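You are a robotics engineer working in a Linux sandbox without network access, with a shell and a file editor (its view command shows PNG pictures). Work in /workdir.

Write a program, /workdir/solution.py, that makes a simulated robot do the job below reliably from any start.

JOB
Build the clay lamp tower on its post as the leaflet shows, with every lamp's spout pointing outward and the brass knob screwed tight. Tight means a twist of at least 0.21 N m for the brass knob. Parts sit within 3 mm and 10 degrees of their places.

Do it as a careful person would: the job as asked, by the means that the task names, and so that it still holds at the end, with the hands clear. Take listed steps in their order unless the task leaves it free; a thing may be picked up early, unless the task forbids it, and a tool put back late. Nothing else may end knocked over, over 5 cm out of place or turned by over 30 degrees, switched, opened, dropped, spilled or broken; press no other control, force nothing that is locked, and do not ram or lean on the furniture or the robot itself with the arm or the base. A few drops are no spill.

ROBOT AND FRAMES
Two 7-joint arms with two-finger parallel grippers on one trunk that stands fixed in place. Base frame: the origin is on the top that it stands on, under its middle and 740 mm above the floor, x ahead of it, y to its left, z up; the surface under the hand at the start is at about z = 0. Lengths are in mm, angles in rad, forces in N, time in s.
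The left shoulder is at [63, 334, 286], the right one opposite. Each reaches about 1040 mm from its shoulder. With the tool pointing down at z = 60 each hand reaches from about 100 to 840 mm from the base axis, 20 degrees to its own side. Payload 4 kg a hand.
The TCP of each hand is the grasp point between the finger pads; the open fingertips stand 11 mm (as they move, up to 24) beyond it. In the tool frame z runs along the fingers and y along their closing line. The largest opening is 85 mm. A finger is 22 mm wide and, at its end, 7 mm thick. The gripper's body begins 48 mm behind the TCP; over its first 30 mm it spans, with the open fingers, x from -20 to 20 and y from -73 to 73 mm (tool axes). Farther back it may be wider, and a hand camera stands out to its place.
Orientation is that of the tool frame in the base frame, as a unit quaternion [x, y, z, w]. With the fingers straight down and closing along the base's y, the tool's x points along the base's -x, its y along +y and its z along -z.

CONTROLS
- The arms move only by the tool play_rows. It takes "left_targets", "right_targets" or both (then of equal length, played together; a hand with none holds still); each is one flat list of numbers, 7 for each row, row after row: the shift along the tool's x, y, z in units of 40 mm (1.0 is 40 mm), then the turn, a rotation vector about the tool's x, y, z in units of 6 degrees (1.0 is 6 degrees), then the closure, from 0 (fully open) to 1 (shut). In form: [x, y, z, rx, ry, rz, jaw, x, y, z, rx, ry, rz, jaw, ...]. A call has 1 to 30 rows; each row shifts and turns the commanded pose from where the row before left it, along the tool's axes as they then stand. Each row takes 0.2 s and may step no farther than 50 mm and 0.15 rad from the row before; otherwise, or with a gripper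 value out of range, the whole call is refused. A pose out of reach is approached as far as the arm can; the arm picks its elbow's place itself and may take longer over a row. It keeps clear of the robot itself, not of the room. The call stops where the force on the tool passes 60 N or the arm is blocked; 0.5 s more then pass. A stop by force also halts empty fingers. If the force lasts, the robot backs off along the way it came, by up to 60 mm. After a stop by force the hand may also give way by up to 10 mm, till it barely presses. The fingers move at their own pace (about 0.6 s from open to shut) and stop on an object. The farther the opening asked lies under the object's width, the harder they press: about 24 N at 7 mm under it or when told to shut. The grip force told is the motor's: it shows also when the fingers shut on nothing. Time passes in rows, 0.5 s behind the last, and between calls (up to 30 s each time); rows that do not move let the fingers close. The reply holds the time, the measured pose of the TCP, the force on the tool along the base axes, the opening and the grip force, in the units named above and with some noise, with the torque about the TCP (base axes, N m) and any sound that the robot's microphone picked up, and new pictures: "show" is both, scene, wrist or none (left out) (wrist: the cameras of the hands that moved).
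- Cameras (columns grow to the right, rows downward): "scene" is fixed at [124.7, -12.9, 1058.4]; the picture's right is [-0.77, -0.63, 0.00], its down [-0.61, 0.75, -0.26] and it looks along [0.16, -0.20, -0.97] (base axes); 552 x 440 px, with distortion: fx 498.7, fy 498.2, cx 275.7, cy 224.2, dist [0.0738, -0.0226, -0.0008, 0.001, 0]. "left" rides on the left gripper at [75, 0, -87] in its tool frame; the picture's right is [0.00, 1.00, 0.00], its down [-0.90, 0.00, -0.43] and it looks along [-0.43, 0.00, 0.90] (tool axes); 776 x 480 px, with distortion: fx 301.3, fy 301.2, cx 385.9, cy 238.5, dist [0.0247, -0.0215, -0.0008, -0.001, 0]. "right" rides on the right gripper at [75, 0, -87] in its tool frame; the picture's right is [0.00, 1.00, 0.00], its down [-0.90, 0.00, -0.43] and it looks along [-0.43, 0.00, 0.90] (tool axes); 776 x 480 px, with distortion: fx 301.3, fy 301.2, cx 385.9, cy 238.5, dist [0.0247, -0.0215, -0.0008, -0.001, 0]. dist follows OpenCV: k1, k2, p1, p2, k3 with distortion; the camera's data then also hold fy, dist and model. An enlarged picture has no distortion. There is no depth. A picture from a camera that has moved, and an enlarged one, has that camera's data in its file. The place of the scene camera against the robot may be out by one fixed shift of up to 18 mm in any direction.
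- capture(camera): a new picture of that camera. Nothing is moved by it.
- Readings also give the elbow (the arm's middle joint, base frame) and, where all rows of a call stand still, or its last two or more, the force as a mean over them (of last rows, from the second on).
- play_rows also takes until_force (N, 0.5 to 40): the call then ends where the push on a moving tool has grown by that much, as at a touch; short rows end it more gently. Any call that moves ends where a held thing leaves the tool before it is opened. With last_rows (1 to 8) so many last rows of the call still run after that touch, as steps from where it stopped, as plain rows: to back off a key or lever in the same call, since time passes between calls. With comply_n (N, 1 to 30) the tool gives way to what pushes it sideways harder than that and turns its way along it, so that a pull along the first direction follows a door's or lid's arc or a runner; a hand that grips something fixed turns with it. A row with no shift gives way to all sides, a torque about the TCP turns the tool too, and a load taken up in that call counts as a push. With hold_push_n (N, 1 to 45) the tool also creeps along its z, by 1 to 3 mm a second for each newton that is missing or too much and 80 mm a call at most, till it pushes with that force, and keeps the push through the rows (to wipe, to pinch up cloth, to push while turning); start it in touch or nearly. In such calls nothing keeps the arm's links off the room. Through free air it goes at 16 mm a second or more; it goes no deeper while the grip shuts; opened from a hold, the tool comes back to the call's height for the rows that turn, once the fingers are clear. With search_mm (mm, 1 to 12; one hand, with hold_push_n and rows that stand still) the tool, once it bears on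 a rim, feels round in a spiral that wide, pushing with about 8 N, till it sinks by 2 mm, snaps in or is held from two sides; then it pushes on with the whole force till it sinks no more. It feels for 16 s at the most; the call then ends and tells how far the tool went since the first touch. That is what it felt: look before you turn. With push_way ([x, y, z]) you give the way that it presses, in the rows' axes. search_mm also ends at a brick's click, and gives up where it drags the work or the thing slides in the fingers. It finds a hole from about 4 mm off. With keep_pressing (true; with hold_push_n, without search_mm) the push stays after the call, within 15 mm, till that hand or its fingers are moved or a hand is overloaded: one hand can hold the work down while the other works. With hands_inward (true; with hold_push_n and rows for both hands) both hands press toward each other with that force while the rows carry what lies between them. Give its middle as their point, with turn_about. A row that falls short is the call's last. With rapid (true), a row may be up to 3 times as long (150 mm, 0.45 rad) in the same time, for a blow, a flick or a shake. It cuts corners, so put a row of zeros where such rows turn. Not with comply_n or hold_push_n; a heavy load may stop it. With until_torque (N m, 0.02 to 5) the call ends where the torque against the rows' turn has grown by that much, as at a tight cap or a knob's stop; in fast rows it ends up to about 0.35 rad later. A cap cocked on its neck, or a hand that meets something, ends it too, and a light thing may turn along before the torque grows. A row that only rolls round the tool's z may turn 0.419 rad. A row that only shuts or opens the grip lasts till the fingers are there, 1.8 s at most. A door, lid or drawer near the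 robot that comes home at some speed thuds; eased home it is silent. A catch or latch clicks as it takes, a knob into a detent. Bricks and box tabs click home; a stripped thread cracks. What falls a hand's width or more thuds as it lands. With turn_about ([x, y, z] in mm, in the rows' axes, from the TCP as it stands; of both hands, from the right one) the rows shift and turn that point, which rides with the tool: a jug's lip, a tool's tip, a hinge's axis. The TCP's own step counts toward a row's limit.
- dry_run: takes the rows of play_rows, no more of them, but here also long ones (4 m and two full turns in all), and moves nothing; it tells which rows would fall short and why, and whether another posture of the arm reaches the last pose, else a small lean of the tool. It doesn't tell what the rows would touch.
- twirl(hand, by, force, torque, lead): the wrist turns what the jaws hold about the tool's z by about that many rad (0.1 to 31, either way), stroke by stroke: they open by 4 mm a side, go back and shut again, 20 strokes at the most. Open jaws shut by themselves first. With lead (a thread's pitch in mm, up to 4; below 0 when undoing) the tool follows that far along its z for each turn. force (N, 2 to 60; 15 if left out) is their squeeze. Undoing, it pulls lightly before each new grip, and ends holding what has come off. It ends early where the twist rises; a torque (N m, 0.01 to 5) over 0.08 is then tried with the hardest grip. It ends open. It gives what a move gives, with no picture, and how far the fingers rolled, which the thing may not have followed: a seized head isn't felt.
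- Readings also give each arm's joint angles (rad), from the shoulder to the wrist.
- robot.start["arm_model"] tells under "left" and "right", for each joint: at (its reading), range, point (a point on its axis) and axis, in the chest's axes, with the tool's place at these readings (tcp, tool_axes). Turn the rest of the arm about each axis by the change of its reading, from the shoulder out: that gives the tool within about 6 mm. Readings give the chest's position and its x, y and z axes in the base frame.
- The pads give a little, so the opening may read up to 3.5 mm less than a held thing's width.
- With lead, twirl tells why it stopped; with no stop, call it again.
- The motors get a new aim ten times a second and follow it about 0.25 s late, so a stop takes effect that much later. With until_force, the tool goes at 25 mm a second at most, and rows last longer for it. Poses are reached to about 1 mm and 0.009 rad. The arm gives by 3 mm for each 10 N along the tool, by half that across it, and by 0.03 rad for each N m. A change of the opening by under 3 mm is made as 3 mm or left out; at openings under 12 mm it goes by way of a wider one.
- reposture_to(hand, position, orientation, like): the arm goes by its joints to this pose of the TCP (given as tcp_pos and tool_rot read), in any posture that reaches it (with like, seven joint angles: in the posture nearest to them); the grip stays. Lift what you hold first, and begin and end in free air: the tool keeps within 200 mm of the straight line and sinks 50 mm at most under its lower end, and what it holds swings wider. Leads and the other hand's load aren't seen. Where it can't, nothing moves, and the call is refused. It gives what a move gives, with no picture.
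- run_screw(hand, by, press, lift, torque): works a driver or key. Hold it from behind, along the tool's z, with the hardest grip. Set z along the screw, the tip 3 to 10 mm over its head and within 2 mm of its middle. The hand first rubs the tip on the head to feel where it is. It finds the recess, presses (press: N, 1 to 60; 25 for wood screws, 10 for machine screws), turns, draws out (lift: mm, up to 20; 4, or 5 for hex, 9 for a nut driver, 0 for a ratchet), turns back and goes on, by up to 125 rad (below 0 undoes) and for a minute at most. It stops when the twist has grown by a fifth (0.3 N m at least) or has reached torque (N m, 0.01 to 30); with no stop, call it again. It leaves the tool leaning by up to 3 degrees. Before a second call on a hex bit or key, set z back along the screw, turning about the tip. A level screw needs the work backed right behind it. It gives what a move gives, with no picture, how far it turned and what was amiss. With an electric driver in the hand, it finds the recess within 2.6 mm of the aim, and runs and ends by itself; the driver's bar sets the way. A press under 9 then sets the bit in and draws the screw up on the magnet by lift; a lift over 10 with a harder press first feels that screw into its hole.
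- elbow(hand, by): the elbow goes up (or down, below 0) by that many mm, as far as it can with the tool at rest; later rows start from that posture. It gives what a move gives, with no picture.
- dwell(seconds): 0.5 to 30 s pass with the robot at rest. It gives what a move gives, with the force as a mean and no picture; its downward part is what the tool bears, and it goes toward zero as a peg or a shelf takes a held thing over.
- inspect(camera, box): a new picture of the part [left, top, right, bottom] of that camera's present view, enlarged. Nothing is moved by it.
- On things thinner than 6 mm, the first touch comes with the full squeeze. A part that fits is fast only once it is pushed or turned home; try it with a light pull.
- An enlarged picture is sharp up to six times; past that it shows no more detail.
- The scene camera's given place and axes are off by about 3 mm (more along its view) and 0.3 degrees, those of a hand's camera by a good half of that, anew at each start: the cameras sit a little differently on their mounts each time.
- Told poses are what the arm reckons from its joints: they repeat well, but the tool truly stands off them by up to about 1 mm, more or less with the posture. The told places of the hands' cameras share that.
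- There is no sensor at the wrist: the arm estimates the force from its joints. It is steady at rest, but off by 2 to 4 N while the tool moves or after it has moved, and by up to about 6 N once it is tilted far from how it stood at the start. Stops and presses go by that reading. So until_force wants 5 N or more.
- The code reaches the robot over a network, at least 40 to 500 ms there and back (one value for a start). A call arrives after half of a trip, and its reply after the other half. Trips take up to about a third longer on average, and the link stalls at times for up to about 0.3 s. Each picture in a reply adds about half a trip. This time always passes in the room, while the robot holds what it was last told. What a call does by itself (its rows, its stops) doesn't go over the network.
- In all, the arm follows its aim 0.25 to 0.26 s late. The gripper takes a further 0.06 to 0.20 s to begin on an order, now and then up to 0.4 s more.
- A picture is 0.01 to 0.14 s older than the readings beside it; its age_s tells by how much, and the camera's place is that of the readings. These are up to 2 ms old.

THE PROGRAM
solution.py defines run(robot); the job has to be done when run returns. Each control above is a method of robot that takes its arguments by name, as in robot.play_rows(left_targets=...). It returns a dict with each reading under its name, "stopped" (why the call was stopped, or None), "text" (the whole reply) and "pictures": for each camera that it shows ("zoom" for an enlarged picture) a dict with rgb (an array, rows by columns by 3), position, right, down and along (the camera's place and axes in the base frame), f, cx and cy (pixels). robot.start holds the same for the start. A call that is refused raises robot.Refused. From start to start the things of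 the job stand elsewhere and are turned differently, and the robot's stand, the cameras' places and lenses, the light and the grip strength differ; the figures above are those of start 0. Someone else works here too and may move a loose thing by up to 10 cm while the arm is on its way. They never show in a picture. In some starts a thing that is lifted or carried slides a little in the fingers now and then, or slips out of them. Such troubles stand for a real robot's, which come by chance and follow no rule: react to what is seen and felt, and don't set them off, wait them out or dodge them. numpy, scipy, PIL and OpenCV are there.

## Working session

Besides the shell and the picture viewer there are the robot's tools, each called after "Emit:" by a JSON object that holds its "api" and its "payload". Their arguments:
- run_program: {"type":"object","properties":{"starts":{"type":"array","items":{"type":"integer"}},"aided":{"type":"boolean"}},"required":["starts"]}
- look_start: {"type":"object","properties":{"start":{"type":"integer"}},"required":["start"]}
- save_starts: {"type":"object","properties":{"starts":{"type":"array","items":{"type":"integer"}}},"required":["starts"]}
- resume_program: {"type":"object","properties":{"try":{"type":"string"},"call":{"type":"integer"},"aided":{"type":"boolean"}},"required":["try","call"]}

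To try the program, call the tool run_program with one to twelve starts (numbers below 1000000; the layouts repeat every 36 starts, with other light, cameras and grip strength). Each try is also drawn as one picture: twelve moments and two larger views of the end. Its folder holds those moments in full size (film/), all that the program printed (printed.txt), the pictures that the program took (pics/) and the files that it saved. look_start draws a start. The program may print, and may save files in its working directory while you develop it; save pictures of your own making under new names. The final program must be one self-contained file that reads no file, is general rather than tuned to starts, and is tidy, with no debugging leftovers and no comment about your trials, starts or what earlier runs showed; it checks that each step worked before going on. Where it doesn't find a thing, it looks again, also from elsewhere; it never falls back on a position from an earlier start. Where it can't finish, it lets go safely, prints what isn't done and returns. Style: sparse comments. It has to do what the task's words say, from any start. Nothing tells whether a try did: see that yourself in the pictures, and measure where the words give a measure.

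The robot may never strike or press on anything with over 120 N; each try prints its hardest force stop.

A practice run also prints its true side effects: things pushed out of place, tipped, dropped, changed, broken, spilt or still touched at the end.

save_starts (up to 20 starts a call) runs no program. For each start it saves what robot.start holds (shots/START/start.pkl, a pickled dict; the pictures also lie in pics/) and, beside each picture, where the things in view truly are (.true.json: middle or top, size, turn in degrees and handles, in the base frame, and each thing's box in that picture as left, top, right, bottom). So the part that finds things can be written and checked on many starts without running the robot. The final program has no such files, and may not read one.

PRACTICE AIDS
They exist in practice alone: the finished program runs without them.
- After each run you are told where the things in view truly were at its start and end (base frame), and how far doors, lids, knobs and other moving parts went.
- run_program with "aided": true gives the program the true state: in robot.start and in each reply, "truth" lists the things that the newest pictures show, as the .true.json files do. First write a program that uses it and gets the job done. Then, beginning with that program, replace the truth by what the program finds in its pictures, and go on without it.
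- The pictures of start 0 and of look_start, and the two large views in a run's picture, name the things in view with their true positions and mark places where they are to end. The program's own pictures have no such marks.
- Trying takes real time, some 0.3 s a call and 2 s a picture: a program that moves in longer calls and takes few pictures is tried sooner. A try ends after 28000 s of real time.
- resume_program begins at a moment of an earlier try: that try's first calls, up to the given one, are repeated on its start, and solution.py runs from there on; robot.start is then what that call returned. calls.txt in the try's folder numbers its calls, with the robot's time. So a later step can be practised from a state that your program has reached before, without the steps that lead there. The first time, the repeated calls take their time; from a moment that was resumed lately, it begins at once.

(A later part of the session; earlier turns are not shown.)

Emit:
{"api": "run_program", "payload": {"starts": [77,87,96,100,94,80,92,103,51,28,82,83], "aided": true}}

```text
start 77: the program ran to its end; ended at 1302 s after 903 calls; force stops 0; side effects: none; picture: runs/028_start77/film.png
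truly, at the start (base frame, mm): lamp tower foot middle [324.0, 197.0, 97.0], turned -177.0 degrees; short bead middle [388.0, 355.0, 26.0], turned -90.0 degrees; wide tier middle [333.0, 495.0, 28.0], turned -45.0 degrees; red oil lamp middle [189.0, 359.0, 25.0], turned -75.0 degrees; red oil lamp middle [184.0, 441.0, 25.0], turned -110.0 degrees; red oil lamp middle [147.0, 569.0, 25.0], turned -121.0 degrees; red oil lamp middle [279.0, 356.0, 25.0], turned -100.0 degrees; tall bead middle [199.0, -19.0, 35.0], turned 99.0 degrees; narrow tier middle [406.0, -117.0, 28.0], turned -89.0 degrees; yellow oil lamp middle [211.0, 62.0, 25.0], turned 0.0 degrees; yellow oil lamp middle [396.0, -9.0, 25.0], turned -106.0 degrees; yellow oil lamp middle [180.0, -111.0, 25.0], turned 166.0 degrees; yellow oil lamp middle [284.0, -101.0, 25.0], turned 142.0 degrees; brass knob middle [140.0, -198.0, 15.0], turned -92.0 degrees; narrow tier board middle [288.0, -40.0, 6.0], turned -90.0 degrees; leaflet middle [558.0, 210.0, 133.0], turned -90.0 degrees
truly, at the end (base frame, mm): lamp tower foot middle [324.0, 198.0, 97.0], turned -177.0 degrees; short bead middle [325.0, 198.0, 54.0], turned -119.0 degrees; wide tier middle [325.0, 198.0, 84.0], turned -89.0 degrees; red oil lamp middle [326.0, 118.0, 81.0], turned 1.0 degrees; red oil lamp middle [322.0, 278.0, 81.0], turned -178.0 degrees; red oil lamp middle [404.0, 200.0, 81.0], turned 92.0 degrees; red oil lamp middle [245.0, 196.0, 81.0], turned -84.0 degrees; tall bead middle [324.0, 199.0, 123.0], turned 159.0 degrees; narrow tier middle [325.0, 198.0, 162.0], turned -86.0 degrees; yellow oil lamp middle [371.0, 159.0, 159.0], turned 49.0 degrees; yellow oil lamp middle [365.0, 245.0, 159.0], turned 139.0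 degrees; yellow oil lamp middle [285.0, 153.0, 159.0], turned -41.0 degrees; yellow oil lamp middle [279.0, 238.0, 159.0], turned -132.0 degrees; brass knob middle [324.0, 198.0, 199.0], turned 24.0 degrees; cloth middle [276.0, 802.0, 26.0], its own corners [[272.0, 803.0, 1.0], [232.0, 895.0, 10.0], [225.0, 753.0, 16.0], [220.0, 699.0, 1.0]], 20% lying open; narrow tier board middle [288.0, -40.0, 6.0], turned -90.0 degrees
Trouble: the yellow lamp has been moved

start 87: the program ran to its end; ended at 1339 s after 877 calls; force stops 0; side effects: none; picture: runs/028_start87/film.png
truly, at the start (base frame, mm): lamp tower foot middle [247.0, 112.0, 97.0], turned -175.0 degrees; short bead middle [419.0, 160.0, 14.0], turned -31.0 degrees; wide tier middle [333.0, 395.0, 28.0], turned -45.0 degrees; red oil lamp middle [189.0, 259.0, 25.0], turned -75.0 degrees; red oil lamp middle [184.0, 341.0, 25.0], turned -110.0 degrees; red oil lamp middle [187.0, 420.0, 25.0], turned -60.0 degrees; red oil lamp middle [279.0, 256.0, 25.0], turned -100.0 degrees; tall bead middle [362.0, -7.0, 35.0], turned -85.0 degrees; narrow tier middle [385.0, -207.0, 28.0], turned -164.0 degrees; yellow oil lamp middle [170.0, -32.0, 25.0], turned -31.0 degrees; yellow oil lamp middle [184.0, -117.0, 25.0], turned -110.0 degrees; yellow oil lamp middle [154.0, -202.0, 25.0], turned -36.0 degrees; yellow oil lamp middle [282.0, -53.0, 25.0], turned 82.0 degrees; brass knob middle [154.0, -274.0, 27.0], turned -96.0 degrees; cloth middle [276.0, 702.0, 26.0], its own corners [[272.0, 703.0, 1.0], [232.0, 795.0, 10.0], [225.0, 653.0, 16.0], [220.0, 599.0, 1.0]], 20% lying open; leaflet middle [576.0, 150.0, 133.0], turned -92.0 degrees
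truly, at the end (base frame, mm): lamp tower foot middle [247.0, 112.0, 97.0], turned -175.0 degrees; short bead middle [246.0, 112.0, 54.0], turned -2.0 degrees; wide tier middle [247.0, 112.0, 84.0], turned -85.0 degrees; red oil lamp middle [167.0, 106.0, 81.0], turned -85.0 degrees; red oil lamp middle [326.0, 119.0, 81.0], turned 94.0 degrees; red oil lamp middle [253.0, 32.0, 81.0], turned 6.0 degrees; red oil lamp middle [240.0, 193.0, 81.0], turned -175.0 degrees; tall bead middle [247.0, 113.0, 123.0], turned -86.0 degrees; narrow tier middle [247.0, 112.0, 162.0], turned -174.0 degrees; yellow oil lamp middle [200.0, 151.0, 159.0], turned -130.0 degrees; yellow oil lamp middle [286.0, 160.0, 159.0], turned 142.0 degrees; yellow oil lamp middle [209.0, 65.0, 159.0], turned -39.0 degrees; yellow oil lamp middle [295.0, 74.0, 159.0], turned 51.0 degrees; brass knob middle [247.0, 112.0, 199.0], turned 51.0 degrees; cloth middle [276.0, 702.0, 26.0], its own corners [[272.0, 703.0, 1.0], [232.0, 795.0, 10.0], [225.0, 653.0, 16.0], [220.0, 599.0, 1.0]], 20% lying open; wide tier board middle [288.0, 360.0, 6.0], turned -90.0 degrees
Trouble: the narrow tier slipped from the fingers

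start 96: the program ran to its end; ended at 1298 s after 857 calls; force stops 0; side effects: none; picture: runs/028_start96/film.png
truly, at the start (base frame, mm): lamp tower foot middle [232.0, 210.0, 97.0], turned 162.0 degrees; short bead middle [393.0, 258.0, 14.0], turned 56.0 degrees; wide tier middle [330.0, 500.0, 28.0], turned -46.0 degrees; red oil lamp middle [185.0, 365.0, 25.0], turned -76.0 degrees; red oil lamp middle [181.0, 448.0, 25.0], turned -111.0 degrees; red oil lamp middle [185.0, 527.0, 25.0], turned -61.0 degrees; red oil lamp middle [275.0, 361.0, 25.0], turned -101.0 degrees; tall bead middle [416.0, 34.0, 35.0], turned -85.0 degrees; narrow tier middle [303.0, -59.0, 28.0], turned -4.0 degrees; yellow oil lamp middle [246.0, 59.0, 25.0], turned 37.0 degrees; yellow oil lamp middle [181.0, -26.0, 25.0], turned -111.0 degrees; yellow oil lamp middle [183.0, -111.0, 25.0], turned -61.0 degrees; yellow oil lamp middle [455.0, -53.0, 12.0], turned 98.0 degrees; brass knob middle [170.0, -181.0, 27.0], turned -61.0 degrees; narrow tier board middle [284.0, -48.0, 6.0], turned -91.0 degrees; leaflet middle [573.0, 213.0, 133.0], turned -87.0 degrees
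truly, at the end (base frame, mm): lamp tower foot middle [232.0, 210.0, 97.0], turned 160.0 degrees; short bead middle [233.0, 210.0, 54.0], turned -6.0 degrees; wide tier middle [232.0, 210.0, 84.0], turned -109.0 degrees; red oil lamp middle [205.0, 134.0, 81.0], turned -21.0 degrees; red oil lamp middle [258.0, 285.0, 81.0], turned 161.0 degrees; red oil lamp middle [307.0, 184.0, 81.0], turned 71.0 degrees; red oil lamp middle [157.0, 236.0, 81.0], turned -110.0 degrees; tall bead middle [231.0, 210.0, 123.0], turned -57.0 degrees; narrow tier middle [231.0, 210.0, 162.0], turned 70.0 degrees; yellow oil lamp middle [287.0, 236.0, 159.0], turned 117.0 degrees; yellow oil lamp middle [177.0, 185.0, 159.0], turned -63.0 degrees; yellow oil lamp middle [257.0, 155.0, 159.0], turned 27.0 degrees; yellow oil lamp middle [205.0, 264.0, 159.0], turned -156.0 degrees; brass knob middle [232.0, 210.0, 199.0], turned 164.0 degrees; cloth middle [276.0, 802.0, 26.0], its own corners [[273.0, 803.0, 1.0], [233.0, 895.0, 10.0], [225.0, 752.0, 16.0], [221.0, 699.0, 1.0]], 20% lying open; narrow tier board middle [284.0, -48.0, 6.0], turned -91.0 degrees

start 100: the program ran to its end; ended at 1231 s after 814 calls; force stops 0; side effects: none; picture: runs/028_start100/film.png
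truly, at the start (base frame, mm): lamp tower foot middle [266.0, 212.0, 97.0], turned -101.0 degrees; short bead middle [388.0, 355.0, 26.0], turned -90.0 degrees; wide tier middle [333.0, 495.0, 28.0], turned -45.0 degrees; red oil lamp middle [189.0, 359.0, 25.0], turned -75.0 degrees; red oil lamp middle [184.0, 441.0, 25.0], turned -110.0 degrees; red oil lamp middle [137.0, 551.0, 18.0], turned 135.0 degrees; red oil lamp middle [279.0, 356.0, 25.0], turned -100.0 degrees; tall bead middle [421.0, 71.0, 35.0], turned -109.0 degrees; narrow tier middle [388.0, -92.0, 28.0], turned -81.0 degrees; yellow oil lamp middle [189.0, 59.0, 25.0], turned -75.0 degrees; yellow oil lamp middle [157.0, -18.0, 25.0], turned 170.0 degrees; yellow oil lamp middle [188.0, -104.0, 25.0], turned -60.0 degrees; yellow oil lamp middle [278.0, 36.0, 25.0], turned -131.0 degrees; brass knob middle [129.0, -222.0, 11.0], turned 159.0 degrees; wide tier board middle [288.0, 460.0, 6.0], turned -90.0 degrees; cloth middle [276.0, 802.0, 26.0], its own corners [[273.0, 803.0, 1.0], [233.0, 895.0, 10.0], [225.0, 752.0, 16.0], [221.0, 699.0, 1.0]], 20% lying open
truly, at the end (base frame, mm): lamp tower foot middle [266.0, 212.0, 97.0], turned -101.0 degrees; short bead middle [267.0, 212.0, 54.0], turned -120.0 degrees; wide tier middle [266.0, 212.0, 84.0], turned -102.0 degrees; red oil lamp middle [250.0, 134.0, 81.0], turned -14.0 degrees; red oil lamp middle [344.0, 195.0, 81.0], turned 78.0 degrees; red oil lamp middle [283.0, 290.0, 81.0], turned 169.0 degrees; red oil lamp middle [188.0, 229.0, 81.0], turned -103.0 degrees; tall bead middle [267.0, 212.0, 123.0], turned -79.0 degrees; narrow tier middle [266.0, 212.0, 162.0], turned -11.0 degrees; yellow oil lamp middle [232.0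, 264.0, 159.0], turned -147.0 degrees; yellow oil lamp middle [299.0, 162.0, 159.0], turned 33.0 degrees; yellow oil lamp middle [216.0, 179.0, 159.0], turned -56.0 degrees; yellow oil lamp middle [317.0, 247.0, 159.0], turned 124.0 degrees; brass knob middle [266.0, 212.0, 199.0], turned -14.0 degrees; cloth middle [276.0, 802.0, 26.0], its own corners [[273.0, 803.0, 1.0], [233.0, 895.0, 10.0], [225.0, 752.0, 16.0], [221.0, 699.0, 1.0]], 20% lying open; narrow tier board middle [288.0, -40.0, 6.0], turned -90.0 degrees

start 94: the program ran to its end; ended at 1291 s after 924 calls; force stops 0; side effects: none; picture: runs/028_start94/film.png
truly, at the start (base frame, mm): lamp tower foot middle [398.0, 110.0, 97.0], turned -90.0 degrees; short bead middle [518.0, 205.0, 19.0], turned -129.0 degrees; wide tier middle [441.0, 462.0, 28.0], turned -90.0 degrees; red oil lamp middle [300.0, 252.0, 25.0], turned -169.0 degrees; red oil lamp middle [284.0, 341.0, 25.0], turned -110.0 degrees; red oil lamp middle [235.0, 473.0, 16.0], turned -172.0 degrees; red oil lamp middle [415.0, 265.0, 25.0], turned -140.0 degrees; tall bead middle [374.0, -196.0, 35.0], turned -26.0 degrees; narrow tier middle [500.0, -199.0, 28.0], turned -168.0 degrees; yellow oil lamp middle [255.0, -14.0, 25.0], turned 49.0 degrees; yellow oil lamp middle [284.0, -119.0, 25.0], turned -110.0 degrees; yellow oil lamp middle [470.0, -29.0, 25.0], turned -57.0 degrees; yellow oil lamp middle [379.0, -34.0, 25.0], turned -100.0 degrees; brass knob middle [388.0, -265.0, 27.0], turned 113.0 degrees; narrow tier board middle [388.0, -140.0, 6.0], turned -90.0 degrees; wide tier board middle [388.0, 360.0, 6.0], turned -90.0 degrees
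truly, at the end (base frame, mm): lamp tower foot middle [398.0, 110.0, 97.0], turned -90.0 degrees; short bead middle [398.0, 110.0, 54.0], turned -119.0 degrees; wide tier middle [397.0, 110.0, 84.0], turned -179.0 degrees; red oil lamp middle [396.0, 191.0, 81.0], turned -179.0 degrees; red oil lamp middle [398.0, 31.0, 81.0], turned 1.0 degrees; red oil lamp middle [477.0, 112.0, 81.0], turned 90.0 degrees; red oil lamp middle [317.0, 109.0, 81.0], turned -88.0 degrees; tall bead middle [397.0, 111.0, 123.0], turned 64.0 degrees; narrow tier middle [397.0, 110.0, 162.0], turned -90.0 degrees; yellow oil lamp middle [353.0, 68.0, 159.0], turned -46.0 degrees; yellow oil lamp middle [354.0, 153.0, 159.0], turned -134.0 degrees; yellow oil lamp middle [440.0, 67.0, 159.0], turned 45.0 degrees; yellow oil lamp middle [440.0, 154.0, 159.0], turned 135.0 degrees; brass knob middle [398.0, 110.0, 199.0], turned -58.0 degrees; cloth middle [376.0, 702.0, 26.0], its own corners [[373.0, 703.0, 1.0], [333.0, 795.0, 10.0], [325.0, 652.0, 16.0], [321.0, 599.0, 1.0]], 20% lying open; leaflet middle [565.0, -644.0, 513.0], turned -180.0 degrees
Trouble: the brass knob slipped from the fingers
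Trouble: the brass knob has been moved

start 80: the program ran to its end; ended at 763 s after 663 calls; force stops 0; side effects: none; picture: runs/028_start80/film.png
truly, at the start (base frame, mm): lamp tower foot middle [215.0, 15.0, 97.0], turned -83.0 degrees; short bead middle [360.0, 89.0, 20.0], turned -176.0 degrees; wide tier middle [402.0, 354.0, 28.0], turned -170.0 degrees; red oil lamp middle [151.0, 163.0, 25.0], turned 169.0 degrees; red oil lamp middle [184.0, 241.0, 25.0], turned -110.0 degrees; red oil lamp middle [136.0, 325.0, 17.0], turned -161.0 degrees; red oil lamp middle [279.0, 156.0, 25.0], turned -100.0 degrees; tall bead middle [369.0, -119.0, 35.0], turned 138.0 degrees; narrow tier middle [400.0, -322.0, 28.0], turned -84.0 degrees; yellow oil lamp middle [154.0, -120.0, 25.0], turned -140.0 degrees; yellow oil lamp middle [150.0, -210.0, 25.0], turned 145.0 degrees; yellow oil lamp middle [188.0, -304.0, 25.0], turned -60.0 degrees; yellow oil lamp middle [279.0, -134.0, 25.0], turned -100.0 degrees; brass knob middle [171.0, -403.0, 15.0], turned -143.0 degrees; leaflet middle [560.0, -16.0, 133.0], turned -95.0 degrees; wide tier board middle [288.0, 260.0, 6.0], turned -90.0 degrees
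truly, at the end (base frame, mm): lamp tower foot middle [215.0, 16.0, 97.0], turned -83.0 degrees; short bead middle [215.0, 15.0, 54.0], turned -70.0 degrees; wide tier middle [215.0, 16.0, 84.0], turned 96.0 degrees; red oil lamp middle [206.0, 95.0, 82.0], turned -173.0 degrees; red oil lamp middle [136.0, 7.0, 81.0], turned -84.0 degrees; red oil lamp middle [136.0, 325.0, 17.0], turned -161.0 degrees; red oil lamp middle [223.0, -63.0, 82.0], turned 7.0 degrees; tall bead middle [369.0, -119.0, 35.0], turned 138.0 degrees; narrow tier middle [400.0, -322.0, 28.0], turned -84.0 degrees; yellow oil lamp middle [154.0, -120.0, 25.0], turned -140.0 degrees; yellow oil lamp middle [150.0, -210.0, 25.0], turned 145.0 degrees; yellow oil lamp middle [188.0, -304.0, 25.0], turned -60.0 degrees; yellow oil lamp middle [279.0, -134.0, 25.0], turned -100.0 degrees; brass knob middle [171.0, -403.0, 15.0], turned -143.0 degrees; cloth middle [276.0, 602.0, 26.0], its own corners [[272.0, 603.0, 1.0], [232.0, 695.0, 10.0], [225.0, 553.0, 16.0], [220.0, 499.0, 1.0]], 20% lying open; narrow tier board middle [288.0, -240.0, 6.0], turned -90.0 degrees
Trouble: there is no way to take the red lamp
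Trouble: the red lamp is not where it was
Trouble: the red lamp is not where it was
Trouble: the red lamp is not where it was
Trouble: the red lamp is not where it was
Trouble: the red lamp is not where it was
Trouble: the red lamp is not where it was
Trouble: the red lamp is not where it was
Not finished, as the red lamp is not where it was. Still to do: red lamp, tall bead, narrow tier, yellow lamp, yellow lamp, yellow lamp, yellow lamp, brass knob, tightening the knob.

start 92: the program ran to its end; ended at 1200 s after 840 calls; force stops 0; side effects: none; picture: runs/028_start92/film.png
truly, at the start (base frame, mm): lamp tower foot middle [398.0, -190.0, 97.0], turned -90.0 degrees; short bead middle [488.0, -45.0, 26.0], turned -90.0 degrees; wide tier middle [433.0, 95.0, 28.0], turned -45.0 degrees; red oil lamp middle [251.0, -71.0, 25.0], turned -167.0 degrees; red oil lamp middle [284.0, 41.0, 25.0], turned -110.0 degrees; red oil lamp middle [225.0, 115.0, 13.0], turned -85.0 degrees; red oil lamp middle [379.0, -44.0, 25.0], turned -100.0 degrees; tall bead middle [500.0, -305.0, 35.0], turned -34.0 degrees; narrow tier middle [433.0, -475.0, 28.0], turned -90.0 degrees; yellow oil lamp middle [310.0, -313.0, 25.0], turned 91.0 degrees; yellow oil lamp middle [271.0, -439.0, 25.0], turned -93.0 degrees; yellow oil lamp middle [238.0, -515.0, 19.0], turned 66.0 degrees; yellow oil lamp middle [402.0, -342.0, 25.0], turned 142.0 degrees; brass knob middle [435.0, -600.0, 11.0], turned -70.0 degrees; narrow tier board middle [388.0, -440.0, 6.0], turned -90.0 degrees; wide tier board middle [388.0, 60.0, 6.0], turned -90.0 degrees
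truly, at the end (base frame, mm): lamp tower foot middle [398.0, -190.0, 97.0], turned -90.0 degrees; short bead middle [398.0, -190.0, 54.0], turned -90.0 degrees; wide tier middle [398.0, -190.0, 84.0], turned -1.0 degrees; red oil lamp middle [478.0, -192.0, 81.0], turned 89.0 degrees; red oil lamp middle [319.0, -189.0, 81.0], turned -91.0 degrees; red oil lamp middle [400.0, -110.0, 81.0], turned -180.0 degrees; red oil lamp middle [397.0, -270.0, 81.0], turned 0.0 degrees; tall bead middle [397.0, -190.0, 123.0], turned -5.0 degrees; narrow tier middle [398.0, -190.0, 162.0], turned -90.0 degrees; yellow oil lamp middle [442.0, -147.0, 159.0], turned 135.0 degrees; yellow oil lamp middle [355.0, -234.0, 159.0], turned -46.0 degrees; yellow oil lamp middle [356.0, -147.0, 159.0], turned -135.0 degrees; yellow oil lamp middle [442.0, -234.0, 159.0], turned 45.0 degrees; brass knob middle [398.0, -190.0, 199.0], turned -18.0 degrees; cloth middle [376.0, 402.0, 26.0], its own corners [[373.0, 403.0, 1.0], [333.0, 495.0, 10.0], [325.0, 352.0, 16.0], [321.0, 299.0, 1.0]], 20% lying open; narrow tier board middle [388.0, -440.0, 6.0], turned -90.0 degrees
Trouble: the red lamp has been moved

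start 103: the program ran to its end; ended at 1180 s after 795 calls; force stops 0; side effects: none; picture: runs/028_start103/film.png
truly, at the start (base frame, mm): lamp tower foot middle [363.0, 114.0, 97.0], turned -88.0 degrees; short bead middle [488.0, 255.0, 26.0], turned -90.0 degrees; wide tier middle [433.0, 395.0, 28.0], turned -45.0 degrees; red oil lamp middle [289.0, 259.0, 25.0], turned -75.0 degrees; red oil lamp middle [238.0, 342.0, 19.0], turned 84.0 degrees; red oil lamp middle [236.0, 425.0, 14.0], turned 173.0 degrees; red oil lamp middle [379.0, 256.0, 25.0], turned -100.0 degrees; tall bead middle [503.0, -77.0, 35.0], turned 101.0 degrees; narrow tier middle [488.0, -218.0, 28.0], turned -55.0 degrees; yellow oil lamp middle [278.0, -30.0, 25.0], turned -78.0 degrees; yellow oil lamp middle [269.0, -107.0, 25.0], turned -113.0 degrees; yellow oil lamp middle [356.0, -160.0, 25.0], turned 118.0 degrees; yellow oil lamp middle [372.0, -45.0, 25.0], turned 163.0 degrees; brass knob middle [363.0, -254.0, 27.0], turned 176.0 degrees; narrow tier board middle [372.0, -133.0, 6.0], turned -93.0 degrees; wide tier board middle [388.0, 360.0, 6.0], turned -90.0 degrees
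truly, at the end (base frame, mm): lamp tower foot middle [363.0, 114.0, 97.0], turned -88.0 degrees; short bead middle [364.0, 114.0, 54.0], turned -90.0 degrees; wide tier middle [364.0, 113.0, 84.0], turned -88.0 degrees; red oil lamp middle [284.0, 111.0, 81.0], turned -89.0 degrees; red oil lamp middle [361.0, 193.0, 81.0], turned -179.0 degrees; red oil lamp middle [367.0, 33.0, 81.0], turned 3.0 degrees; red oil lamp middle [443.0, 116.0, 81.0], turned 92.0 degrees; tall bead middle [363.0, 113.0, 123.0], turned 70.0 degrees; narrow tier middle [364.0, 114.0, 162.0], turned 3.0 degrees; yellow oil lamp middle [410.0, 72.0, 159.0], turned 48.0 degrees; yellow oil lamp middle [324.0, 68.0, 159.0], turned -41.0 degrees; yellow oil lamp middle [405.0, 159.0, 159.0], turned 139.0 degrees; yellow oil lamp middle [319.0, 155.0, 159.0], turned -131.0 degrees; brass knob middle [363.0, 114.0, 199.0], turned -47.0 degrees; cloth middle [376.0, 702.0, 26.0], its own corners [[373.0, 703.0, 1.0], [333.0, 795.0, 10.0], [325.0, 652.0, 16.0], [321.0, 599.0, 1.0]], 20% lying open; narrow tier board middle [372.0, -133.0, 6.0], turned -93.0 degrees
Trouble: the brass knob slipped from the fingers

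start 51: the program ran to its end; ended at 1124 s after 778 calls; force stops 0; side effects: none; picture: runs/028_start51/film.png
truly, at the start (base frame, mm): lamp tower foot middle [247.0, 112.0, 97.0], turned -175.0 degrees; short bead middle [419.0, 160.0, 14.0], turned -31.0 degrees; wide tier middle [333.0, 395.0, 28.0], turned -45.0 degrees; red oil lamp middle [189.0, 259.0, 25.0], turned -75.0 degrees; red oil lamp middle [184.0, 341.0, 25.0], turned -110.0 degrees; red oil lamp middle [188.0, 420.0, 25.0], turned -60.0 degrees; red oil lamp middle [279.0, 256.0, 25.0], turned -100.0 degrees; tall bead middle [362.0, -7.0, 35.0], turned -85.0 degrees; narrow tier middle [385.0, -207.0, 28.0], turned -164.0 degrees; yellow oil lamp middle [170.0, -32.0, 25.0], turned -32.0 degrees; yellow oil lamp middle [184.0, -118.0, 25.0], turned -110.0 degrees; yellow oil lamp middle [153.0, -202.0, 25.0], turned -36.0 degrees; yellow oil lamp middle [282.0, -53.0, 25.0], turned 82.0 degrees; brass knob middle [154.0, -274.0, 27.0], turned -96.0 degrees; leaflet middle [576.0, 149.0, 133.0], turned -92.0 degrees; narrow tier board middle [288.0, -139.0, 6.0], turned -90.0 degrees
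truly, at the end (base frame, mm): lamp tower foot middle [247.0, 113.0, 97.0], turned -179.0 degrees; short bead middle [246.0, 113.0, 54.0], turned -4.0 degrees; wide tier middle [246.0, 113.0, 84.0], turned -89.0 degrees; red oil lamp middle [249.0, 34.0, 81.0], turned 1.0 degrees; red oil lamp middle [326.0, 116.0, 81.0], turned 91.0 degrees; red oil lamp middle [166.0, 111.0, 81.0], turned -88.0 degrees; red oil lamp middle [244.0, 193.0, 81.0], turned -178.0 degrees; tall bead middle [246.0, 114.0, 123.0], turned -59.0 degrees; narrow tier middle [246.0, 113.0, 162.0], turned -88.0 degrees; yellow oil lamp middle [205.0, 69.0, 159.0], turned -43.0 degrees; yellow oil lamp middle [201.0, 155.0, 159.0], turned -133.0 degrees; yellow oil lamp middle [290.0, 73.0, 159.0], turned 47.0 degrees; yellow oil lamp middle [288.0, 158.0, 159.0], turned 138.0 degrees; brass knob middle [247.0, 113.0, 199.0], turned 28.0 degrees; cloth middle [276.0, 702.0, 26.0], its own corners [[273.0, 703.0, 1.0], [233.0, 795.0, 10.0], [225.0, 652.0, 16.0], [221.0, 599.0, 1.0]], 20% lying open; wide tier board middle [288.0, 360.0, 6.0], turned -90.0 degrees

start 28: the program ran to its end; ended at 1483 s after 944 calls; force stops 0; side effects: none; picture: runs/028_start28/film.png
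truly, at the start (base frame, mm): lamp tower foot middle [266.0, 212.0, 97.0], turned -101.0 degrees; short bead middle [388.0, 355.0, 26.0], turned -90.0 degrees; wide tier middle [333.0, 495.0, 28.0], turned -45.0 degrees; red oil lamp middle [189.0, 359.0, 25.0], turned -75.0 degrees; red oil lamp middle [184.0, 441.0, 25.0], turned -110.0 degrees; red oil lamp middle [279.0, 356.0, 25.0], turned -100.0 degrees; tall bead middle [421.0, 71.0, 35.0], turned -109.0 degrees; narrow tier middle [388.0, -92.0, 28.0], turned -81.0 degrees; yellow oil lamp middle [189.0, 59.0, 25.0], turned -75.0 degrees; yellow oil lamp middle [157.0, -18.0, 25.0], turned 170.0 degrees; yellow oil lamp middle [188.0, -104.0, 25.0], turned -60.0 degrees; yellow oil lamp middle [278.0, 36.0, 25.0], turned -131.0 degrees; brass knob middle [129.0, -222.0, 11.0], turned 159.0 degrees; narrow tier board middle [288.0, -40.0, 6.0], turned -90.0 degrees; leaflet middle [575.0, 233.0, 133.0], turned -91.0 degrees; wide tier board middle [288.0, 460.0, 6.0], turned -90.0 degrees
truly, at the end (base frame, mm): lamp tower foot middle [266.0, 212.0, 97.0], turned -101.0 degrees; short bead middle [266.0, 213.0, 54.0], turned -121.0 degrees; wide tier middle [266.0, 213.0, 84.0], turned -102.0 degrees; red oil lamp middle [250.0, 134.0, 81.0], turned -13.0 degrees; red oil lamp middle [281.0, 291.0, 81.0], turned 171.0 degrees; red oil lamp middle [344.0, 196.0, 81.0], turned 77.0 degrees; red oil lamp middle [188.0, 229.0, 81.0], turned -101.0 degrees; tall bead middle [265.0, 213.0, 123.0], turned -79.0 degrees; narrow tier middle [266.0, 213.0, 162.0], turned -9.0 degrees; yellow oil lamp middle [229.0, 262.0, 159.0], turned -144.0 degrees; yellow oil lamp middle [301.0, 164.0, 159.0], turned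 36.0 degrees; yellow oil lamp middle [216.0, 177.0, 159.0], turned -54.0 degrees; yellow oil lamp middle [315.0, 249.0, 159.0], turned 125.0 degrees; brass knob middle [266.0, 212.0, 199.0], turned -1.0 degrees; cloth middle [276.0, 802.0, 26.0], its own corners [[273.0, 803.0, 1.0], [233.0, 895.0, 10.0], [225.0, 752.0, 16.0], [221.0, 699.0, 1.0]], 20% lying open; narrow tier board middle [288.0, -40.0, 6.0], turned -90.0 degrees
Trouble: the yellow lamp has been moved

start 82: the program ran to its end; ended at 1023 s after 755 calls; force stops 0; side effects: none; picture: runs/028_start82/film.png
truly, at the start (base frame, mm): lamp tower foot middle [387.0, -175.0, 97.0], turned -91.0 degrees; short bead middle [507.0, -58.0, 26.0], turned 81.0 degrees; wide tier middle [462.0, 175.0, 28.0], turned -88.0 degrees; red oil lamp middle [290.0, -40.0, 25.0], turned -70.0 degrees; red oil lamp middle [277.0, 42.0, 25.0], turned -105.0 degrees; red oil lamp middle [274.0, 120.0, 25.0], turned -55.0 degrees; red oil lamp middle [379.0, -35.0, 25.0], turned -95.0 degrees; tall bead middle [488.0, -366.0, 35.0], turned 153.0 degrees; narrow tier middle [441.0, -472.0, 28.0], turned -90.0 degrees; yellow oil lamp middle [297.0, -338.0, 25.0], turned -75.0 degrees; yellow oil lamp middle [292.0, -416.0, 25.0], turned -110.0 degrees; yellow oil lamp middle [296.0, -501.0, 25.0], turned -60.0 degrees; yellow oil lamp middle [399.0, -310.0, 25.0], turned -77.0 degrees; brass knob middle [417.0, -609.0, 21.0], turned -63.0 degrees; wide tier board middle [379.0, 69.0, 6.0], turned -85.0 degrees; narrow tier board middle [396.0, -437.0, 6.0], turned -90.0 degrees
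truly, at the end (base frame, mm): lamp tower foot middle [387.0, -174.0, 97.0], turned -91.0 degrees; short bead middle [387.0, -173.0, 54.0], turned 80.0 degrees; wide tier middle [388.0, -174.0, 84.0], turned -89.0 degrees; red oil lamp middle [308.0, -174.0, 81.0], turned -89.0 degrees; red oil lamp middle [467.0, -173.0, 81.0], turned 90.0 degrees; red oil lamp middle [387.0, -93.0, 81.0], turned 180.0 degrees; red oil lamp middle [388.0, -253.0, 81.0], turned 1.0 degrees; tall bead middle [388.0, -174.0, 123.0], turned -147.0 degrees; narrow tier middle [387.0, -174.0, 162.0], turned -1.0 degrees; yellow oil lamp middle [344.0, -216.0, 159.0], turned -46.0 degrees; yellow oil lamp middle [345.0, -130.0, 159.0], turned -135.0 degrees; yellow oil lamp middle [429.0, -218.0, 159.0], turned 44.0 degrees; yellow oil lamp middle [432.0, -131.0, 159.0], turned 132.0 degrees; brass knob middle [387.0, -174.0, 199.0], turned 0.0 degrees; cloth middle [376.0, 402.0, 26.0], its own corners [[373.0, 403.0, 1.0], [333.0, 495.0, 10.0], [325.0, 352.0, 16.0], [321.0, 299.0, 1.0]], 20% lying open; narrow tier board middle [396.0, -437.0, 6.0], turned -90.0 degrees
Trouble: the red lamp has been moved

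start 83: the program ran to its end; ended at 1112 s after 732 calls; force stops 0; side effects: none; picture: runs/028_start83/film.png
truly, at the start (base frame, mm): lamp tower foot middle [401.0, -190.0, 97.0], turned -96.0 degrees; short bead middle [459.0, -25.0, 26.0], turned -86.0 degrees; wide tier middle [396.0, 111.0, 28.0], turned -41.0 degrees; red oil lamp middle [261.0, -34.0, 25.0], turned -71.0 degrees; red oil lamp middle [251.0, 48.0, 25.0], turned -106.0 degrees; red oil lamp middle [249.0, 127.0, 25.0], turned -56.0 degrees; red oil lamp middle [351.0, -32.0, 25.0], turned -96.0 degrees; tall bead middle [503.0, -326.0, 35.0], turned -163.0 degrees; narrow tier middle [398.0, -443.0, 28.0], turned 99.0 degrees; yellow oil lamp middle [253.0, -315.0, 25.0], turned 7.0 degrees; yellow oil lamp middle [276.0, -418.0, 25.0], turned -112.0 degrees; yellow oil lamp middle [277.0, -503.0, 25.0], turned -62.0 degrees; yellow oil lamp middle [408.0, -319.0, 25.0], turned 104.0 degrees; brass knob middle [429.0, -576.0, 27.0], turned -83.0 degrees; narrow tier board middle [379.0, -442.0, 6.0], turned -92.0 degrees; wide tier board middle [353.0, 73.0, 6.0], turned -86.0 degrees
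truly, at the end (base frame, mm): lamp tower foot middle [401.0, -190.0, 97.0], turned -96.0 degrees; short bead middle [401.0, -191.0, 54.0], turned -87.0 degrees; wide tier middle [401.0, -190.0, 84.0], turned -97.0 degrees; red oil lamp middle [322.0, -180.0, 81.0], turned -97.0 degrees; red oil lamp middle [481.0, -199.0, 81.0], turned 84.0 degrees; red oil lamp middle [410.0, -110.0, 81.0], turned 175.0 degrees; red oil lamp middle [392.0, -269.0, 81.0], turned -7.0 degrees; tall bead middle [401.0, -190.0, 123.0], turned -133.0 degrees; narrow tier middle [401.0, -190.0, 162.0], turned 175.0 degrees; yellow oil lamp middle [440.0, -236.0, 159.0], turned 39.0 degrees; yellow oil lamp middle [354.0, -229.0, 159.0], turned -50.0 degrees; yellow oil lamp middle [448.0, -150.0, 159.0], turned 131.0 degrees; yellow oil lamp middle [363.0, -144.0, 159.0], turned -140.0 degrees; brass knob middle [401.0, -190.0, 199.0], turned 123.0 degrees; cloth middle [376.0, 402.0, 26.0], its own corners [[372.0, 403.0, 1.0], [333.0, 495.0, 10.0], [325.0, 353.0, 16.0], [320.0, 299.0, 1.0]], 20% lying open; narrow tier board middle [379.0, -442.0, 6.0], turned -92.0 degrees
```

```bash
cd /workdir; grep -v "look \|over the mouth\|lowered" runs/028_start80/log.txt | cut -c1-190 | head -90
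```

```text
   14 centre [216.  16.]
   33    unwind left [-0.4 -0.2  0.4  1.9  0.1  1.4  0.8]
   34       -> [-0.8 -0.1  0.1  1.9  0.   1.4  0.9] [220.4 520.1 325.3]
   48    unwind right [-0.2 -0.2  0.4  2.   0.1  1.4  0.5]
   49       -> [-0.5 -0.2  0.1  2.   0.   1.4  0.6] [ 234.3 -464.5  325.5]
   49 survey: 15 things; offsets [-0.6  0.6  1.5] [0.3 1.2 4.8] real 84
   49    off: red lamp [135.  322.8  14.8] err [-3.3 -2.  -5.4] tilt 55/53 dyaw 0.0
   49    off: brass knob [ 170.1 -406.6   10.1] err [-0.9 -3.6 -4.9] tilt 82/90 dyaw 0.0
   65    bore 0.13 tilt 66 [360.2  88.4  20.1]
   65    bore 0.13 tilt 66 [360.2  88.4  20.1]
   65    bore 0.13 tilt 66 [360.2  88.4  20.1]
   65    examine short bead m0.29 n64 err [ 0.2 -0.6  0.1] tilt 90/90 dyaw 0.0 #54
   65    no reach right 384 3 3 [-0.5 -0.2  0.1  2.   0.   1.4  0.6]
   65 plan short bead left cost 4.1 SHIFT w40 tilt 90 lean 71 az 0 z 27 | world slant 19 toward 94
   74    confirm d[ 0.  -0.4 -0. ] r[ 0. -0.  0.] short bead m0.35 n32 err [-0.2 -0.6  0. ] tilt 90/90 dyaw 0.0 #59
   78    confirm d[ 0.2 -0.3  0. ] r[ 0. -0.  0.] short bead m0.42 n29 err [-0.1 -0.5 -0. ] tilt 90/90 dyaw 0.0 #62
   79    gripped 39.2 42.5 [-0.1 -0.1  0.7] [0.5 1.2 0.2]
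   83    follow 0.77 n900 d[-0.2 -0.2 -0.3] r[ 0.1  0.2 -0.1] err [ 0.1 -0.4  0.7] tilt 90/90 dyaw 0.0 #66
   92    set down at [364.4 206.5  15.4] tilt 14
   92    follow 0.79 n900 d[-0.7  0.1  0.9] r[ 0.1 -0.3  0. ] err [-0.7 -0.1  0.3] tilt 15/15 dyaw 0.0 #70
  117    bore 2.00 tilt 0 [366.2 208.8  26. ]
  117    bore 2.00 tilt 0 [366.2 208.8  26. ]
  117    bore 2.00 tilt 0 [366.2 208.8  26. ]
  117    examine short bead m0.22 n64 err [ 0.2 -0.2  0. ] tilt 0/0 dyaw 0.0 #89
  123    unwind left [-0.4 -0.2  0.4  1.9  0.1  1.4  0.8]
  125       -> [-0.8 -0.1  0.1  1.9  0.   1.3  0.9] [220.  520.2 323.8]
  125 plan short bead right cost 2.6 direct tilt 0 lean 56 az 120 z 25 | world slant 56 toward 120
  137    confirm d[ 0.9 -0.1  1.3] r[-0. -0.  0.] short bead m0.12 n32 err [-0.7  1.1  0. ] tilt 0/0 dyaw 0.0 #98
  141    confirm d[ 0.8 -0.3  1.2] r[ 0. -0. -0.] short bead m0.18 n23 err [-0.8  0.9  0. ] tilt 0/0 dyaw 0.0 #101
  142    gripped 39.5 42.2 [ 0.1 -0.3  0.3] [-1.9 -0.3  3.3]
  154    tower d[-1.   2.4  0.4] r0.6 foot m0.66 n40 err [-2.1  2.5 -1. ] tilt 0/0 dyaw 0.0 #113
  156    follow 0.73 n900 d[ 1.5  0.  -2.2] r[0.5 0.5 3.8] err [-1.3  0.3 -0.2] tilt 1/1 dyaw 0.0 #116
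  170    stopped: the force on the tool changed by as much as was asked; the c [220.9  10.6  67.6] [-0.8  0.1  3.2] 39.2
  174 DONE short bead real 248 rss 334
  182    tower d[ 0.8 -0.3  0.1] r-2.0 foot m0.29 n32 err [-0.7  0.6 -1.2] tilt 0/0 dyaw 0.0 #133
  183    post 7.0 clear 2.03 [-0.4 -0.5] ('err', array([-1.1,  0.1]), np.float64(0.0))
  189    unwind right [-0.1 -0.3  0.4  2.   0.1  1.4  0.5]
  191       -> [-0.5 -0.2  0.1  2.   0.   1.4  0.6] [ 233.3 -464.1  325.3]
  196    examine wide tier m0.28 n236 err [ 0.1  0.  -0. ] tilt 0/0 dyaw -0.1 #148
  196 plan wide tier left cost 2.6 direct tilt 0 lean 56 az -105 z 34 | world slant 56 toward -95
  204    confirm d[0.8 0.1 1.1] r[-0.1 -0.   0. ] wide tier m0.24 n43 err [-0.1 -1.3  0. ] tilt 0/0 dyaw -0.2 #153
  208    confirm d[0.6 0.3 0.8] r[ 0.1  0.  -0. ] wide tier m0.25 n67 err [-0.4 -1.   0. ] tilt 0/0 dyaw -0.0 #156
  210    gripped 36.4 42.5 [ 0.   0.7 -0.2] [-0.3  1.3  3.5]
  223    tower d[-1.8 -1.5  0.3] r-2.5 foot m0.72 n27 err [-2.5 -0.8 -1.1] tilt 0/0 dyaw 0.0 #168
  225    follow 0.74 n861 d[ 0.1 -0.3 -0.3] r[-0.1  0.2 -0. ] err [-0.6  0.5 -0.8] tilt 1/1 dyaw 0.1 #171
  239    stopped: the force on the tool changed by as much as was asked; the c [223.8  14.5 101.8] [-0.3 -3.1 -0.4] 36.4
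  245    verify d[-0.9  0.3 -0.1] r[-0.1  0.1 -0.1] wide tier m0.27 n70 err [-1.2 -0.5 -0.1] tilt 0/0 dyaw -0.1 #184
  245 DONE wide tier real 350 rss 481
  255    examine red lamp m0.97 n75 err [-1.1 -0.6  2. ] tilt 60/53 dyaw 0.0 #197
  260    no reach left 384 2 1 [-0.8 -0.1  0.1  1.9  0.   1.4  0.9]
  264    no reach left 384 2 1 [-0.8 -0.1  0.1  1.9  0.   1.4  0.9]
  264    no reach left 384 2 1 [-0.8 -0.1  0.1  1.9  0.   1.4  0.9]
  268    no reach left 384 2 1 [-0.8 -0.1  0.1  1.9  0.   1.4  0.9]
  268 TROUBLE there is no way to take the red lamp
  282    unwind left [-0.2 -0.2  0.5  1.9  0.1  1.4  0.7]
  284       -> [-0.7 -0.1  0.1  1.9  0.   1.4  0.8] [219.6 519.6 325.7]
  297    unwind right [ 0.  -0.3  0.5  2.   0.1  1.4  0.4]
  299       -> [-0.5 -0.2  0.1  2.   0.   1.4  0.6] [ 234.3 -464.8  325.9]
  299    whole tower [-0.3  0.7 -0.1] 0.7191616743758226
  299 survey: 15 things; offsets [-0.6  0.6  1.5] [0.3 1.2 4.8] real 417
  299    off: red lamp [135.1 322.6  14.9] err [-2.7 -0.3 -4.9] tilt 56/53 dyaw 0.0
  299    off: brass knob [ 170.1 -406.5   10.4] err [-0.9 -3.5 -4.6] tilt 82/90 dyaw 0.0
  313    examine red lamp m0.19 n64 err [-1.1 -0.3 -0.5] tilt 0/0 dyaw -0.0 #245
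  313 plan red lamp left cost 5.9 direct tilt 0 lean -18 az -150 z 30 | world slant 18 toward -71
  322    confirm d[-0.6 -0.3  0.2] r[-0.  0. -0.] red lamp m0.26 n32 err [-1.   0.4 -0.5] tilt 0/0 dyaw -0.0 #250
  325    confirm d[-0.9 -0.3  0.3] r[-0.  0. -0.] red lamp m0.20 n28 err [-1.   0.6 -0.5] tilt 0/0 dyaw -0.0 #253
  327    gripped 47.2 33.8 [-0.2  0.1  0.1] [ 0.3 -1.6  0.7]
  334    tower d[ 0.6  0.3 -0.1] r-0.4 wide tier m0.27 n83 err [-0.   0.2 -0.1] tilt 0/0 dyaw -0.3 #262
  336    follow 0.82 n900 d[ 0.6  0.5 -0.1] r[-0.5  0.4 -0.6] err [-0.8  0.4  0.1] tilt 1/1 dyaw -0.5 #265
  349    verify d[ 0.9 -0.8 -0.2] r[-0.2 -0.1  0.4] red lamp m0.16 n27 err [-0.6 -0.1  1.2] tilt 0/0 dyaw 0.1 #277
  349 DONE red lamp real 485 rss 481
  358    examine red lamp m0.17 n64 err [ 0.5  0.6 -0.5] tilt 0/0 dyaw 0.1 #287
  366    unwind left [ 0.1 -0.2  0.8  1.9  0.2  1.4  0.6]
  369       -> [-0.7 -0.1  0.2  1.9  0.   1.4  0.8] [219.8 519.9 324.9]
  369 plan red lamp right cost 2.3 direct tilt 0 lean 0 az -135 z 33 | world slant 0 toward 25
  378    confirm d[-2.  -0.2 -0. ] r[-0. -0.  0.] red lamp m0.19 n32 err [-1.4 -0.1 -0.5] tilt 0/0 dyaw 0.1 #297
  382    confirm d[-2.  -0.4 -0. ] r[-0.  0. -0.] red lamp m0.29 n32 err [-1.4  0.1 -0.5] tilt 0/0 dyaw 0.1 #300
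  384    gripped 47.6 34.6 [-0.1  0.  -0.1] [-0.5 -0.7  1.1]
  392    tower d[-0.3 -0.9 -0.1] r-0.2 wide tier m0.18 n96 err [-0.3 -0.8 -0.1] tilt 0/0 dyaw 0.5 #309
  393    follow 0.75 n900 d[-0.4 -1.1 -0.2] r[ 0.3 -0.4  0.2] err [-1.8 -1.1 -0.6] tilt 0/0 dyaw 0.2 #312
  407    verify d[ 0.9  0.5 -0.5] r[ 0.1 -0.3 -0.2] red lamp m0.23 n32 err [-1.  -0.4  0.9] tilt 0/0 dyaw 0.4 #324
  407 DONE red lamp real 580 rss 481
  414    examine red lamp m0.19 n64 err [-0.4 -0.6 -0.5] tilt 0/0 dyaw -0.3 #334
  414 plan red lamp right cost 1.9 direct tilt 0 lean 0 az -135 z 33 | world slant 0 toward 35
  420    confirm d[-1.  -0.6 -0. ] r[-0.   0.  -0.1] red lamp m0.18 n32 err [-1.5 -0.6 -0.5] tilt 0/0 dyaw -0.2 #339
  423    confirm d[-1.  -0.7 -0. ] r[-0. -0.  0.] red lamp m0.24 n32 err [-1.6 -0.6 -0.5] tilt 0/0 dyaw -0.3 #342
  425    gripped 47.6 33.8 [-0.5  0.8  0.3] [0.  0.2 2.9]
  434    tower d[ 0.4  0.7 -0.2] r0.1 wide tier m0.29 n98 err [-0.9 -0.  -0.2] tilt 0/0 dyaw 0.6 #351
  436    follow 0.71 n900 d[-1.5 -0.  -0.2] r[ 0.1 -0.4  0. ] err [-0.8 -0.2 -1.1] tilt 0/0 dyaw -0.5 #354
  449    verify d[-1.2  0.5 -0.5] r[0.2 0.1 0.8] red lamp m0.22 n32 err [-0.8 -0.   0. ] tilt 0/0 dyaw 0.4 #366
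```

```bash
cd /workdir; for d in runs/028_start*; do echo $d; grep "twirl\|tight \|elbow" $d/log.txt | cut -c1-170; done
```

```text
runs/028_start100
 1042    twirl None [ -0.9  -0.7 211.4] 44.8 [0.5 0.1 0.1] 14.835
 1116    twirl None [ -0.   -0.6 209.6] 44.8 [-0.5  0.   0. ] 15.882
 1168    twirl the twist at the wrist rose to the torque asked for [ -0.   -0.9 207.8] 44.4 [-0.3 -0.3  0.3] 6.946
 1182    twirl the twist at the wrist rose to the torque asked for [ -0.4  -0.5 207.5] 44.4 [ 0.8 -0.2  0.6] 0.017
 1190    tight [265.7 211.3 177.6] brass knob m0.62 n73 err [-0.3 -0.7 -0.4] tilt 0/0 dyaw 0.0 #777
runs/028_start103
  991    twirl None [ -2.7  -0.6 208.7] 44.7 [0.1 0.  1.3] 16.057
 1053    twirl None [ -2.1  -0.8 208.3] 44.7 [0.3 1.  1.1] 12.566
 1117    twirl the twist at the wrist rose to the torque asked for [ -2.3  -0.8 206.1] 44.4 [-1.3  1.6  1.6] 9.442
 1131    twirl the twist at the wrist rose to the torque asked for [ -0.5   0.2 206.9] 44.4 [-0.7  1.4  0.4] 0.035
 1140    tight [363.9 114.  178.2] brass knob m0.54 n67 err [ 0.9 -0.   0.2] tilt 0/0 dyaw 0.0 #760
runs/028_start28
 1289    twirl None [  0.4  -1.7 209.9] 44.1 [-0.3 -0.3  1.5] 15.184
 1351    twirl None [ -0.1  -1.2 207.7] 44.1 [-1.4 -0.5 -0.4] 12.566
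 1417    twirl the twist at the wrist rose to the torque asked for [  0.3  -1.6 205.8] 44.5 [-0.6  0.4  0.5] 10.088
 1431    twirl the twist at the wrist rose to the torque asked for [  0.7  -1.8 206.8] 44.5 [-1.5  0.3 -0.5] 0.0
 1440    tight [265.5 211.5 178. ] brass knob m0.69 n68 err [-0.5 -0.5 -0. ] tilt 0/0 dyaw 0.0 #909
runs/028_start51
  943    twirl None [  0.9  -1.6 212.4] 44.4 [-0.7 -0.2 -1.3] 15.359
 1017    twirl None [  0.9  -1.7 209. ] 44.4 [ 0.2 -0.5 -0.2] 15.708
 1062    twirl the twist at the wrist rose to the torque asked for [  0.8  -2.  209.3] 44.0 [-0.7 -0.8 -1. ] 6.737
 1075    twirl the twist at the wrist rose to the torque asked for [ -0.5  -0.6 209.5] 44.0 [ 0.4 -0.4 -0.6] 0.017
 1083    tight [247.9 114.3 177.5] brass knob m0.64 n66 err [ 0.9  1.3 -0.5] tilt 0/0 dyaw 0.0 #743
runs/028_start77
 1127    twirl None [ -0.7  -2.  210. ] 44.1 [ 0.2  0.8 -1. ] 16.755
 1200    twirl None [ -0.7  -1.7 207.1] 44.1 [ 0.3  1.4 -1.2] 15.708
 1241    twirl the twist at the wrist rose to the torque asked for [ -0.2  -1.6 206.1] 43.5 [0.2 0.9 0. ] 5.166
 1255    twirl the twist at the wrist rose to the torque asked for [  0.7  -1.3 207.9] 44.5 [-0.2  0.3  0.8] 0.017
 1263    tight [325.  198.8 177.9] brass knob m0.71 n72 err [ 1.   0.8 -0.1] tilt 0/0 dyaw 0.0 #868
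runs/028_start80
runs/028_start82
  394    elbow right off [-28.3  22.8  -7.7] wall 574 [-2.  -0.4 -2.9  1.6  0.2  1.2 -1.8] [-1.8 -0.4 -2.6  1.5  0.1  1.2 -1.7] #329
  841    twirl None [ -0.9  -0.9 210.8] 44.8 [-0.5  0.1  0.6] 15.533
  914    twirl None [ -0.6  -1.2 208.7] 44.5 [0.  0.7 1.3] 15.708
  964    twirl the twist at the wrist rose to the torque asked for [ -0.2  -0.8 206.8] 44.5 [0.5 0.1 0.8] 6.51
  978    twirl the twist at the wrist rose to the torque asked for [  0.3  -0.5 207.5] 44.5 [ 0.4 -0.6  0.6] 0.017
  984    tight [ 387.5 -173.4  178.1] brass knob m0.73 n68 err [0.5 0.6 0.1] tilt 0/0 dyaw 0.0 #719
runs/028_start83
  921    twirl None [  1.2  -0.1 207.9] 43.9 [-0.3 -0.1 -0.1] 15.359
  994    twirl None [  1.7   0.  206.7] 43.9 [0.4 0.5 0.1] 15.708
 1046    twirl the twist at the wrist rose to the torque asked for [  1.1  -0.2 204.1] 44.5 [-0.8  0.8  1. ] 6.964
 1059    twirl the twist at the wrist rose to the torque asked for [  1.   -0.5 205.9] 44.5 [ 0.  -1.3 -0.5] 0.017
 1068    tight [ 400.3 -191.6  177.3] brass knob m0.58 n68 err [-0.7 -1.6 -0.7] tilt 0/0 dyaw 0.0 #696
runs/028_start87
 1157    twirl None [ -0.7  -0.3 209.8] 44.5 [ 0.5  1.  -0.5] 15.01
 1231    twirl None [ -1.1  -0.3 208.5] 44.5 [-0.8  2.1 -0.3] 15.882
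 1275    twirl the twist at the wrist rose to the torque asked for [ -0.9  -0.7 208.3] 44.5 [-1.3  1.8  0.1] 6.999
 1289    twirl the twist at the wrist rose to the torque asked for [  0.3  -0.6 208.3] 44.5 [-1.6  0.3  0.6] 0.017
 1297    tight [248.2 112.  177.3] brass knob m0.67 n69 err [ 1.2  0.  -0.7] tilt 0/0 dyaw 0.0 #843
runs/028_start92
  623    elbow right off [ 47.4 101.5  -2.1] wall 525 [-0.3 -0.8 -0.   2.3  0.3  1.7 -1.5] [-0.7 -0.8 -0.   2.3  0.3  1.6 -1.2] #512
  987    twirl None [ -0.8   0.4 208.9] 44.4 [-1.4 -2.2 -0.4] 15.184
 1053    twirl None [ -1.1   0.3 209. ] 44.4 [-0.7 -1.7 -1.4] 13.788
 1109    twirl the twist at the wrist rose to the torque asked for [ -0.5   0.4 205.7] 44.4 [-1.5 -1.8  0. ] 8.744
 1135    twirl the twist at the wrist rose to the torque asked for [ -1.    0.1 207.5] 44.8 [-0.5 -0.7 -1.2] 1.047
 1148    twirl the twist at the wrist rose to the torque asked for [ -0.2  -0.2 207.6] 44.8 [-0.2 -1.3 -1.5] 0.017
 1156    tight [ 397.7 -190.2  177.4] brass knob m0.66 n68 err [-0.3 -0.2 -0.6] tilt 0/0 dyaw 0.0 #803
runs/028_start94
 1115    twirl None [  1.6  -0.6 208.8] 44.8 [-2.3  0.1 -2.2] 15.882
 1189    twirl None [  1.5  -0.4 206.6] 44.5 [-1.5 -0.2 -1.6] 15.882
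 1231    twirl the twist at the wrist rose to the torque asked for [  1.   -0.9 204.8] 44.8 [-2.2  0.1 -2.1] 5.62
 1244    twirl the twist at the wrist rose to the torque asked for [  0.8   0.5 205.7] 44.8 [-0.1  0.7 -2.3] 0.035
 1252    tight [397.2 111.6 177.9] brass knob m0.60 n70 err [-0.8  1.6 -0.1] tilt 0/0 dyaw 0.0 #889
runs/028_start96
   84    elbow left off [-13.4  20.9  -8.1] wall inf [-0.7  1.  -0.3  2.  -0.8  0.9  2.9] [-0.8  1.1 -0.4  2.  -0.7  0.8  2.8] #60
  274    elbow left off [-14.5  24.3  -7.4] wall inf [-0.8  0.7 -0.3  2.1 -0.   1.2  2.9] [-0.9  0.7 -0.4  2.1  0.   1.1  2.8] #200
 1105    twirl None [  0.6  -0.9 209.9] 44.8 [-0.3  0.5  0. ] 15.01
 1180    twirl None [  0.8  -0.8 208.6] 44.8 [ 0.1 -1.3  0.7] 15.708
 1232    twirl the twist at the wrist rose to the torque asked for [ -0.1  -0.8 206. ] 44.5 [ 1.  -0.8  0.2] 6.946
 1246    twirl the twist at the wrist rose to the torque asked for [  1.3  -0.6 207.8] 44.5 [0.6 0.  0. ] 0.017
 1254    tight [231.8 209.7 177.5] brass knob m0.73 n68 err [-0.2 -0.3 -0.5] tilt 0/0 dyaw 0.0 #820
```

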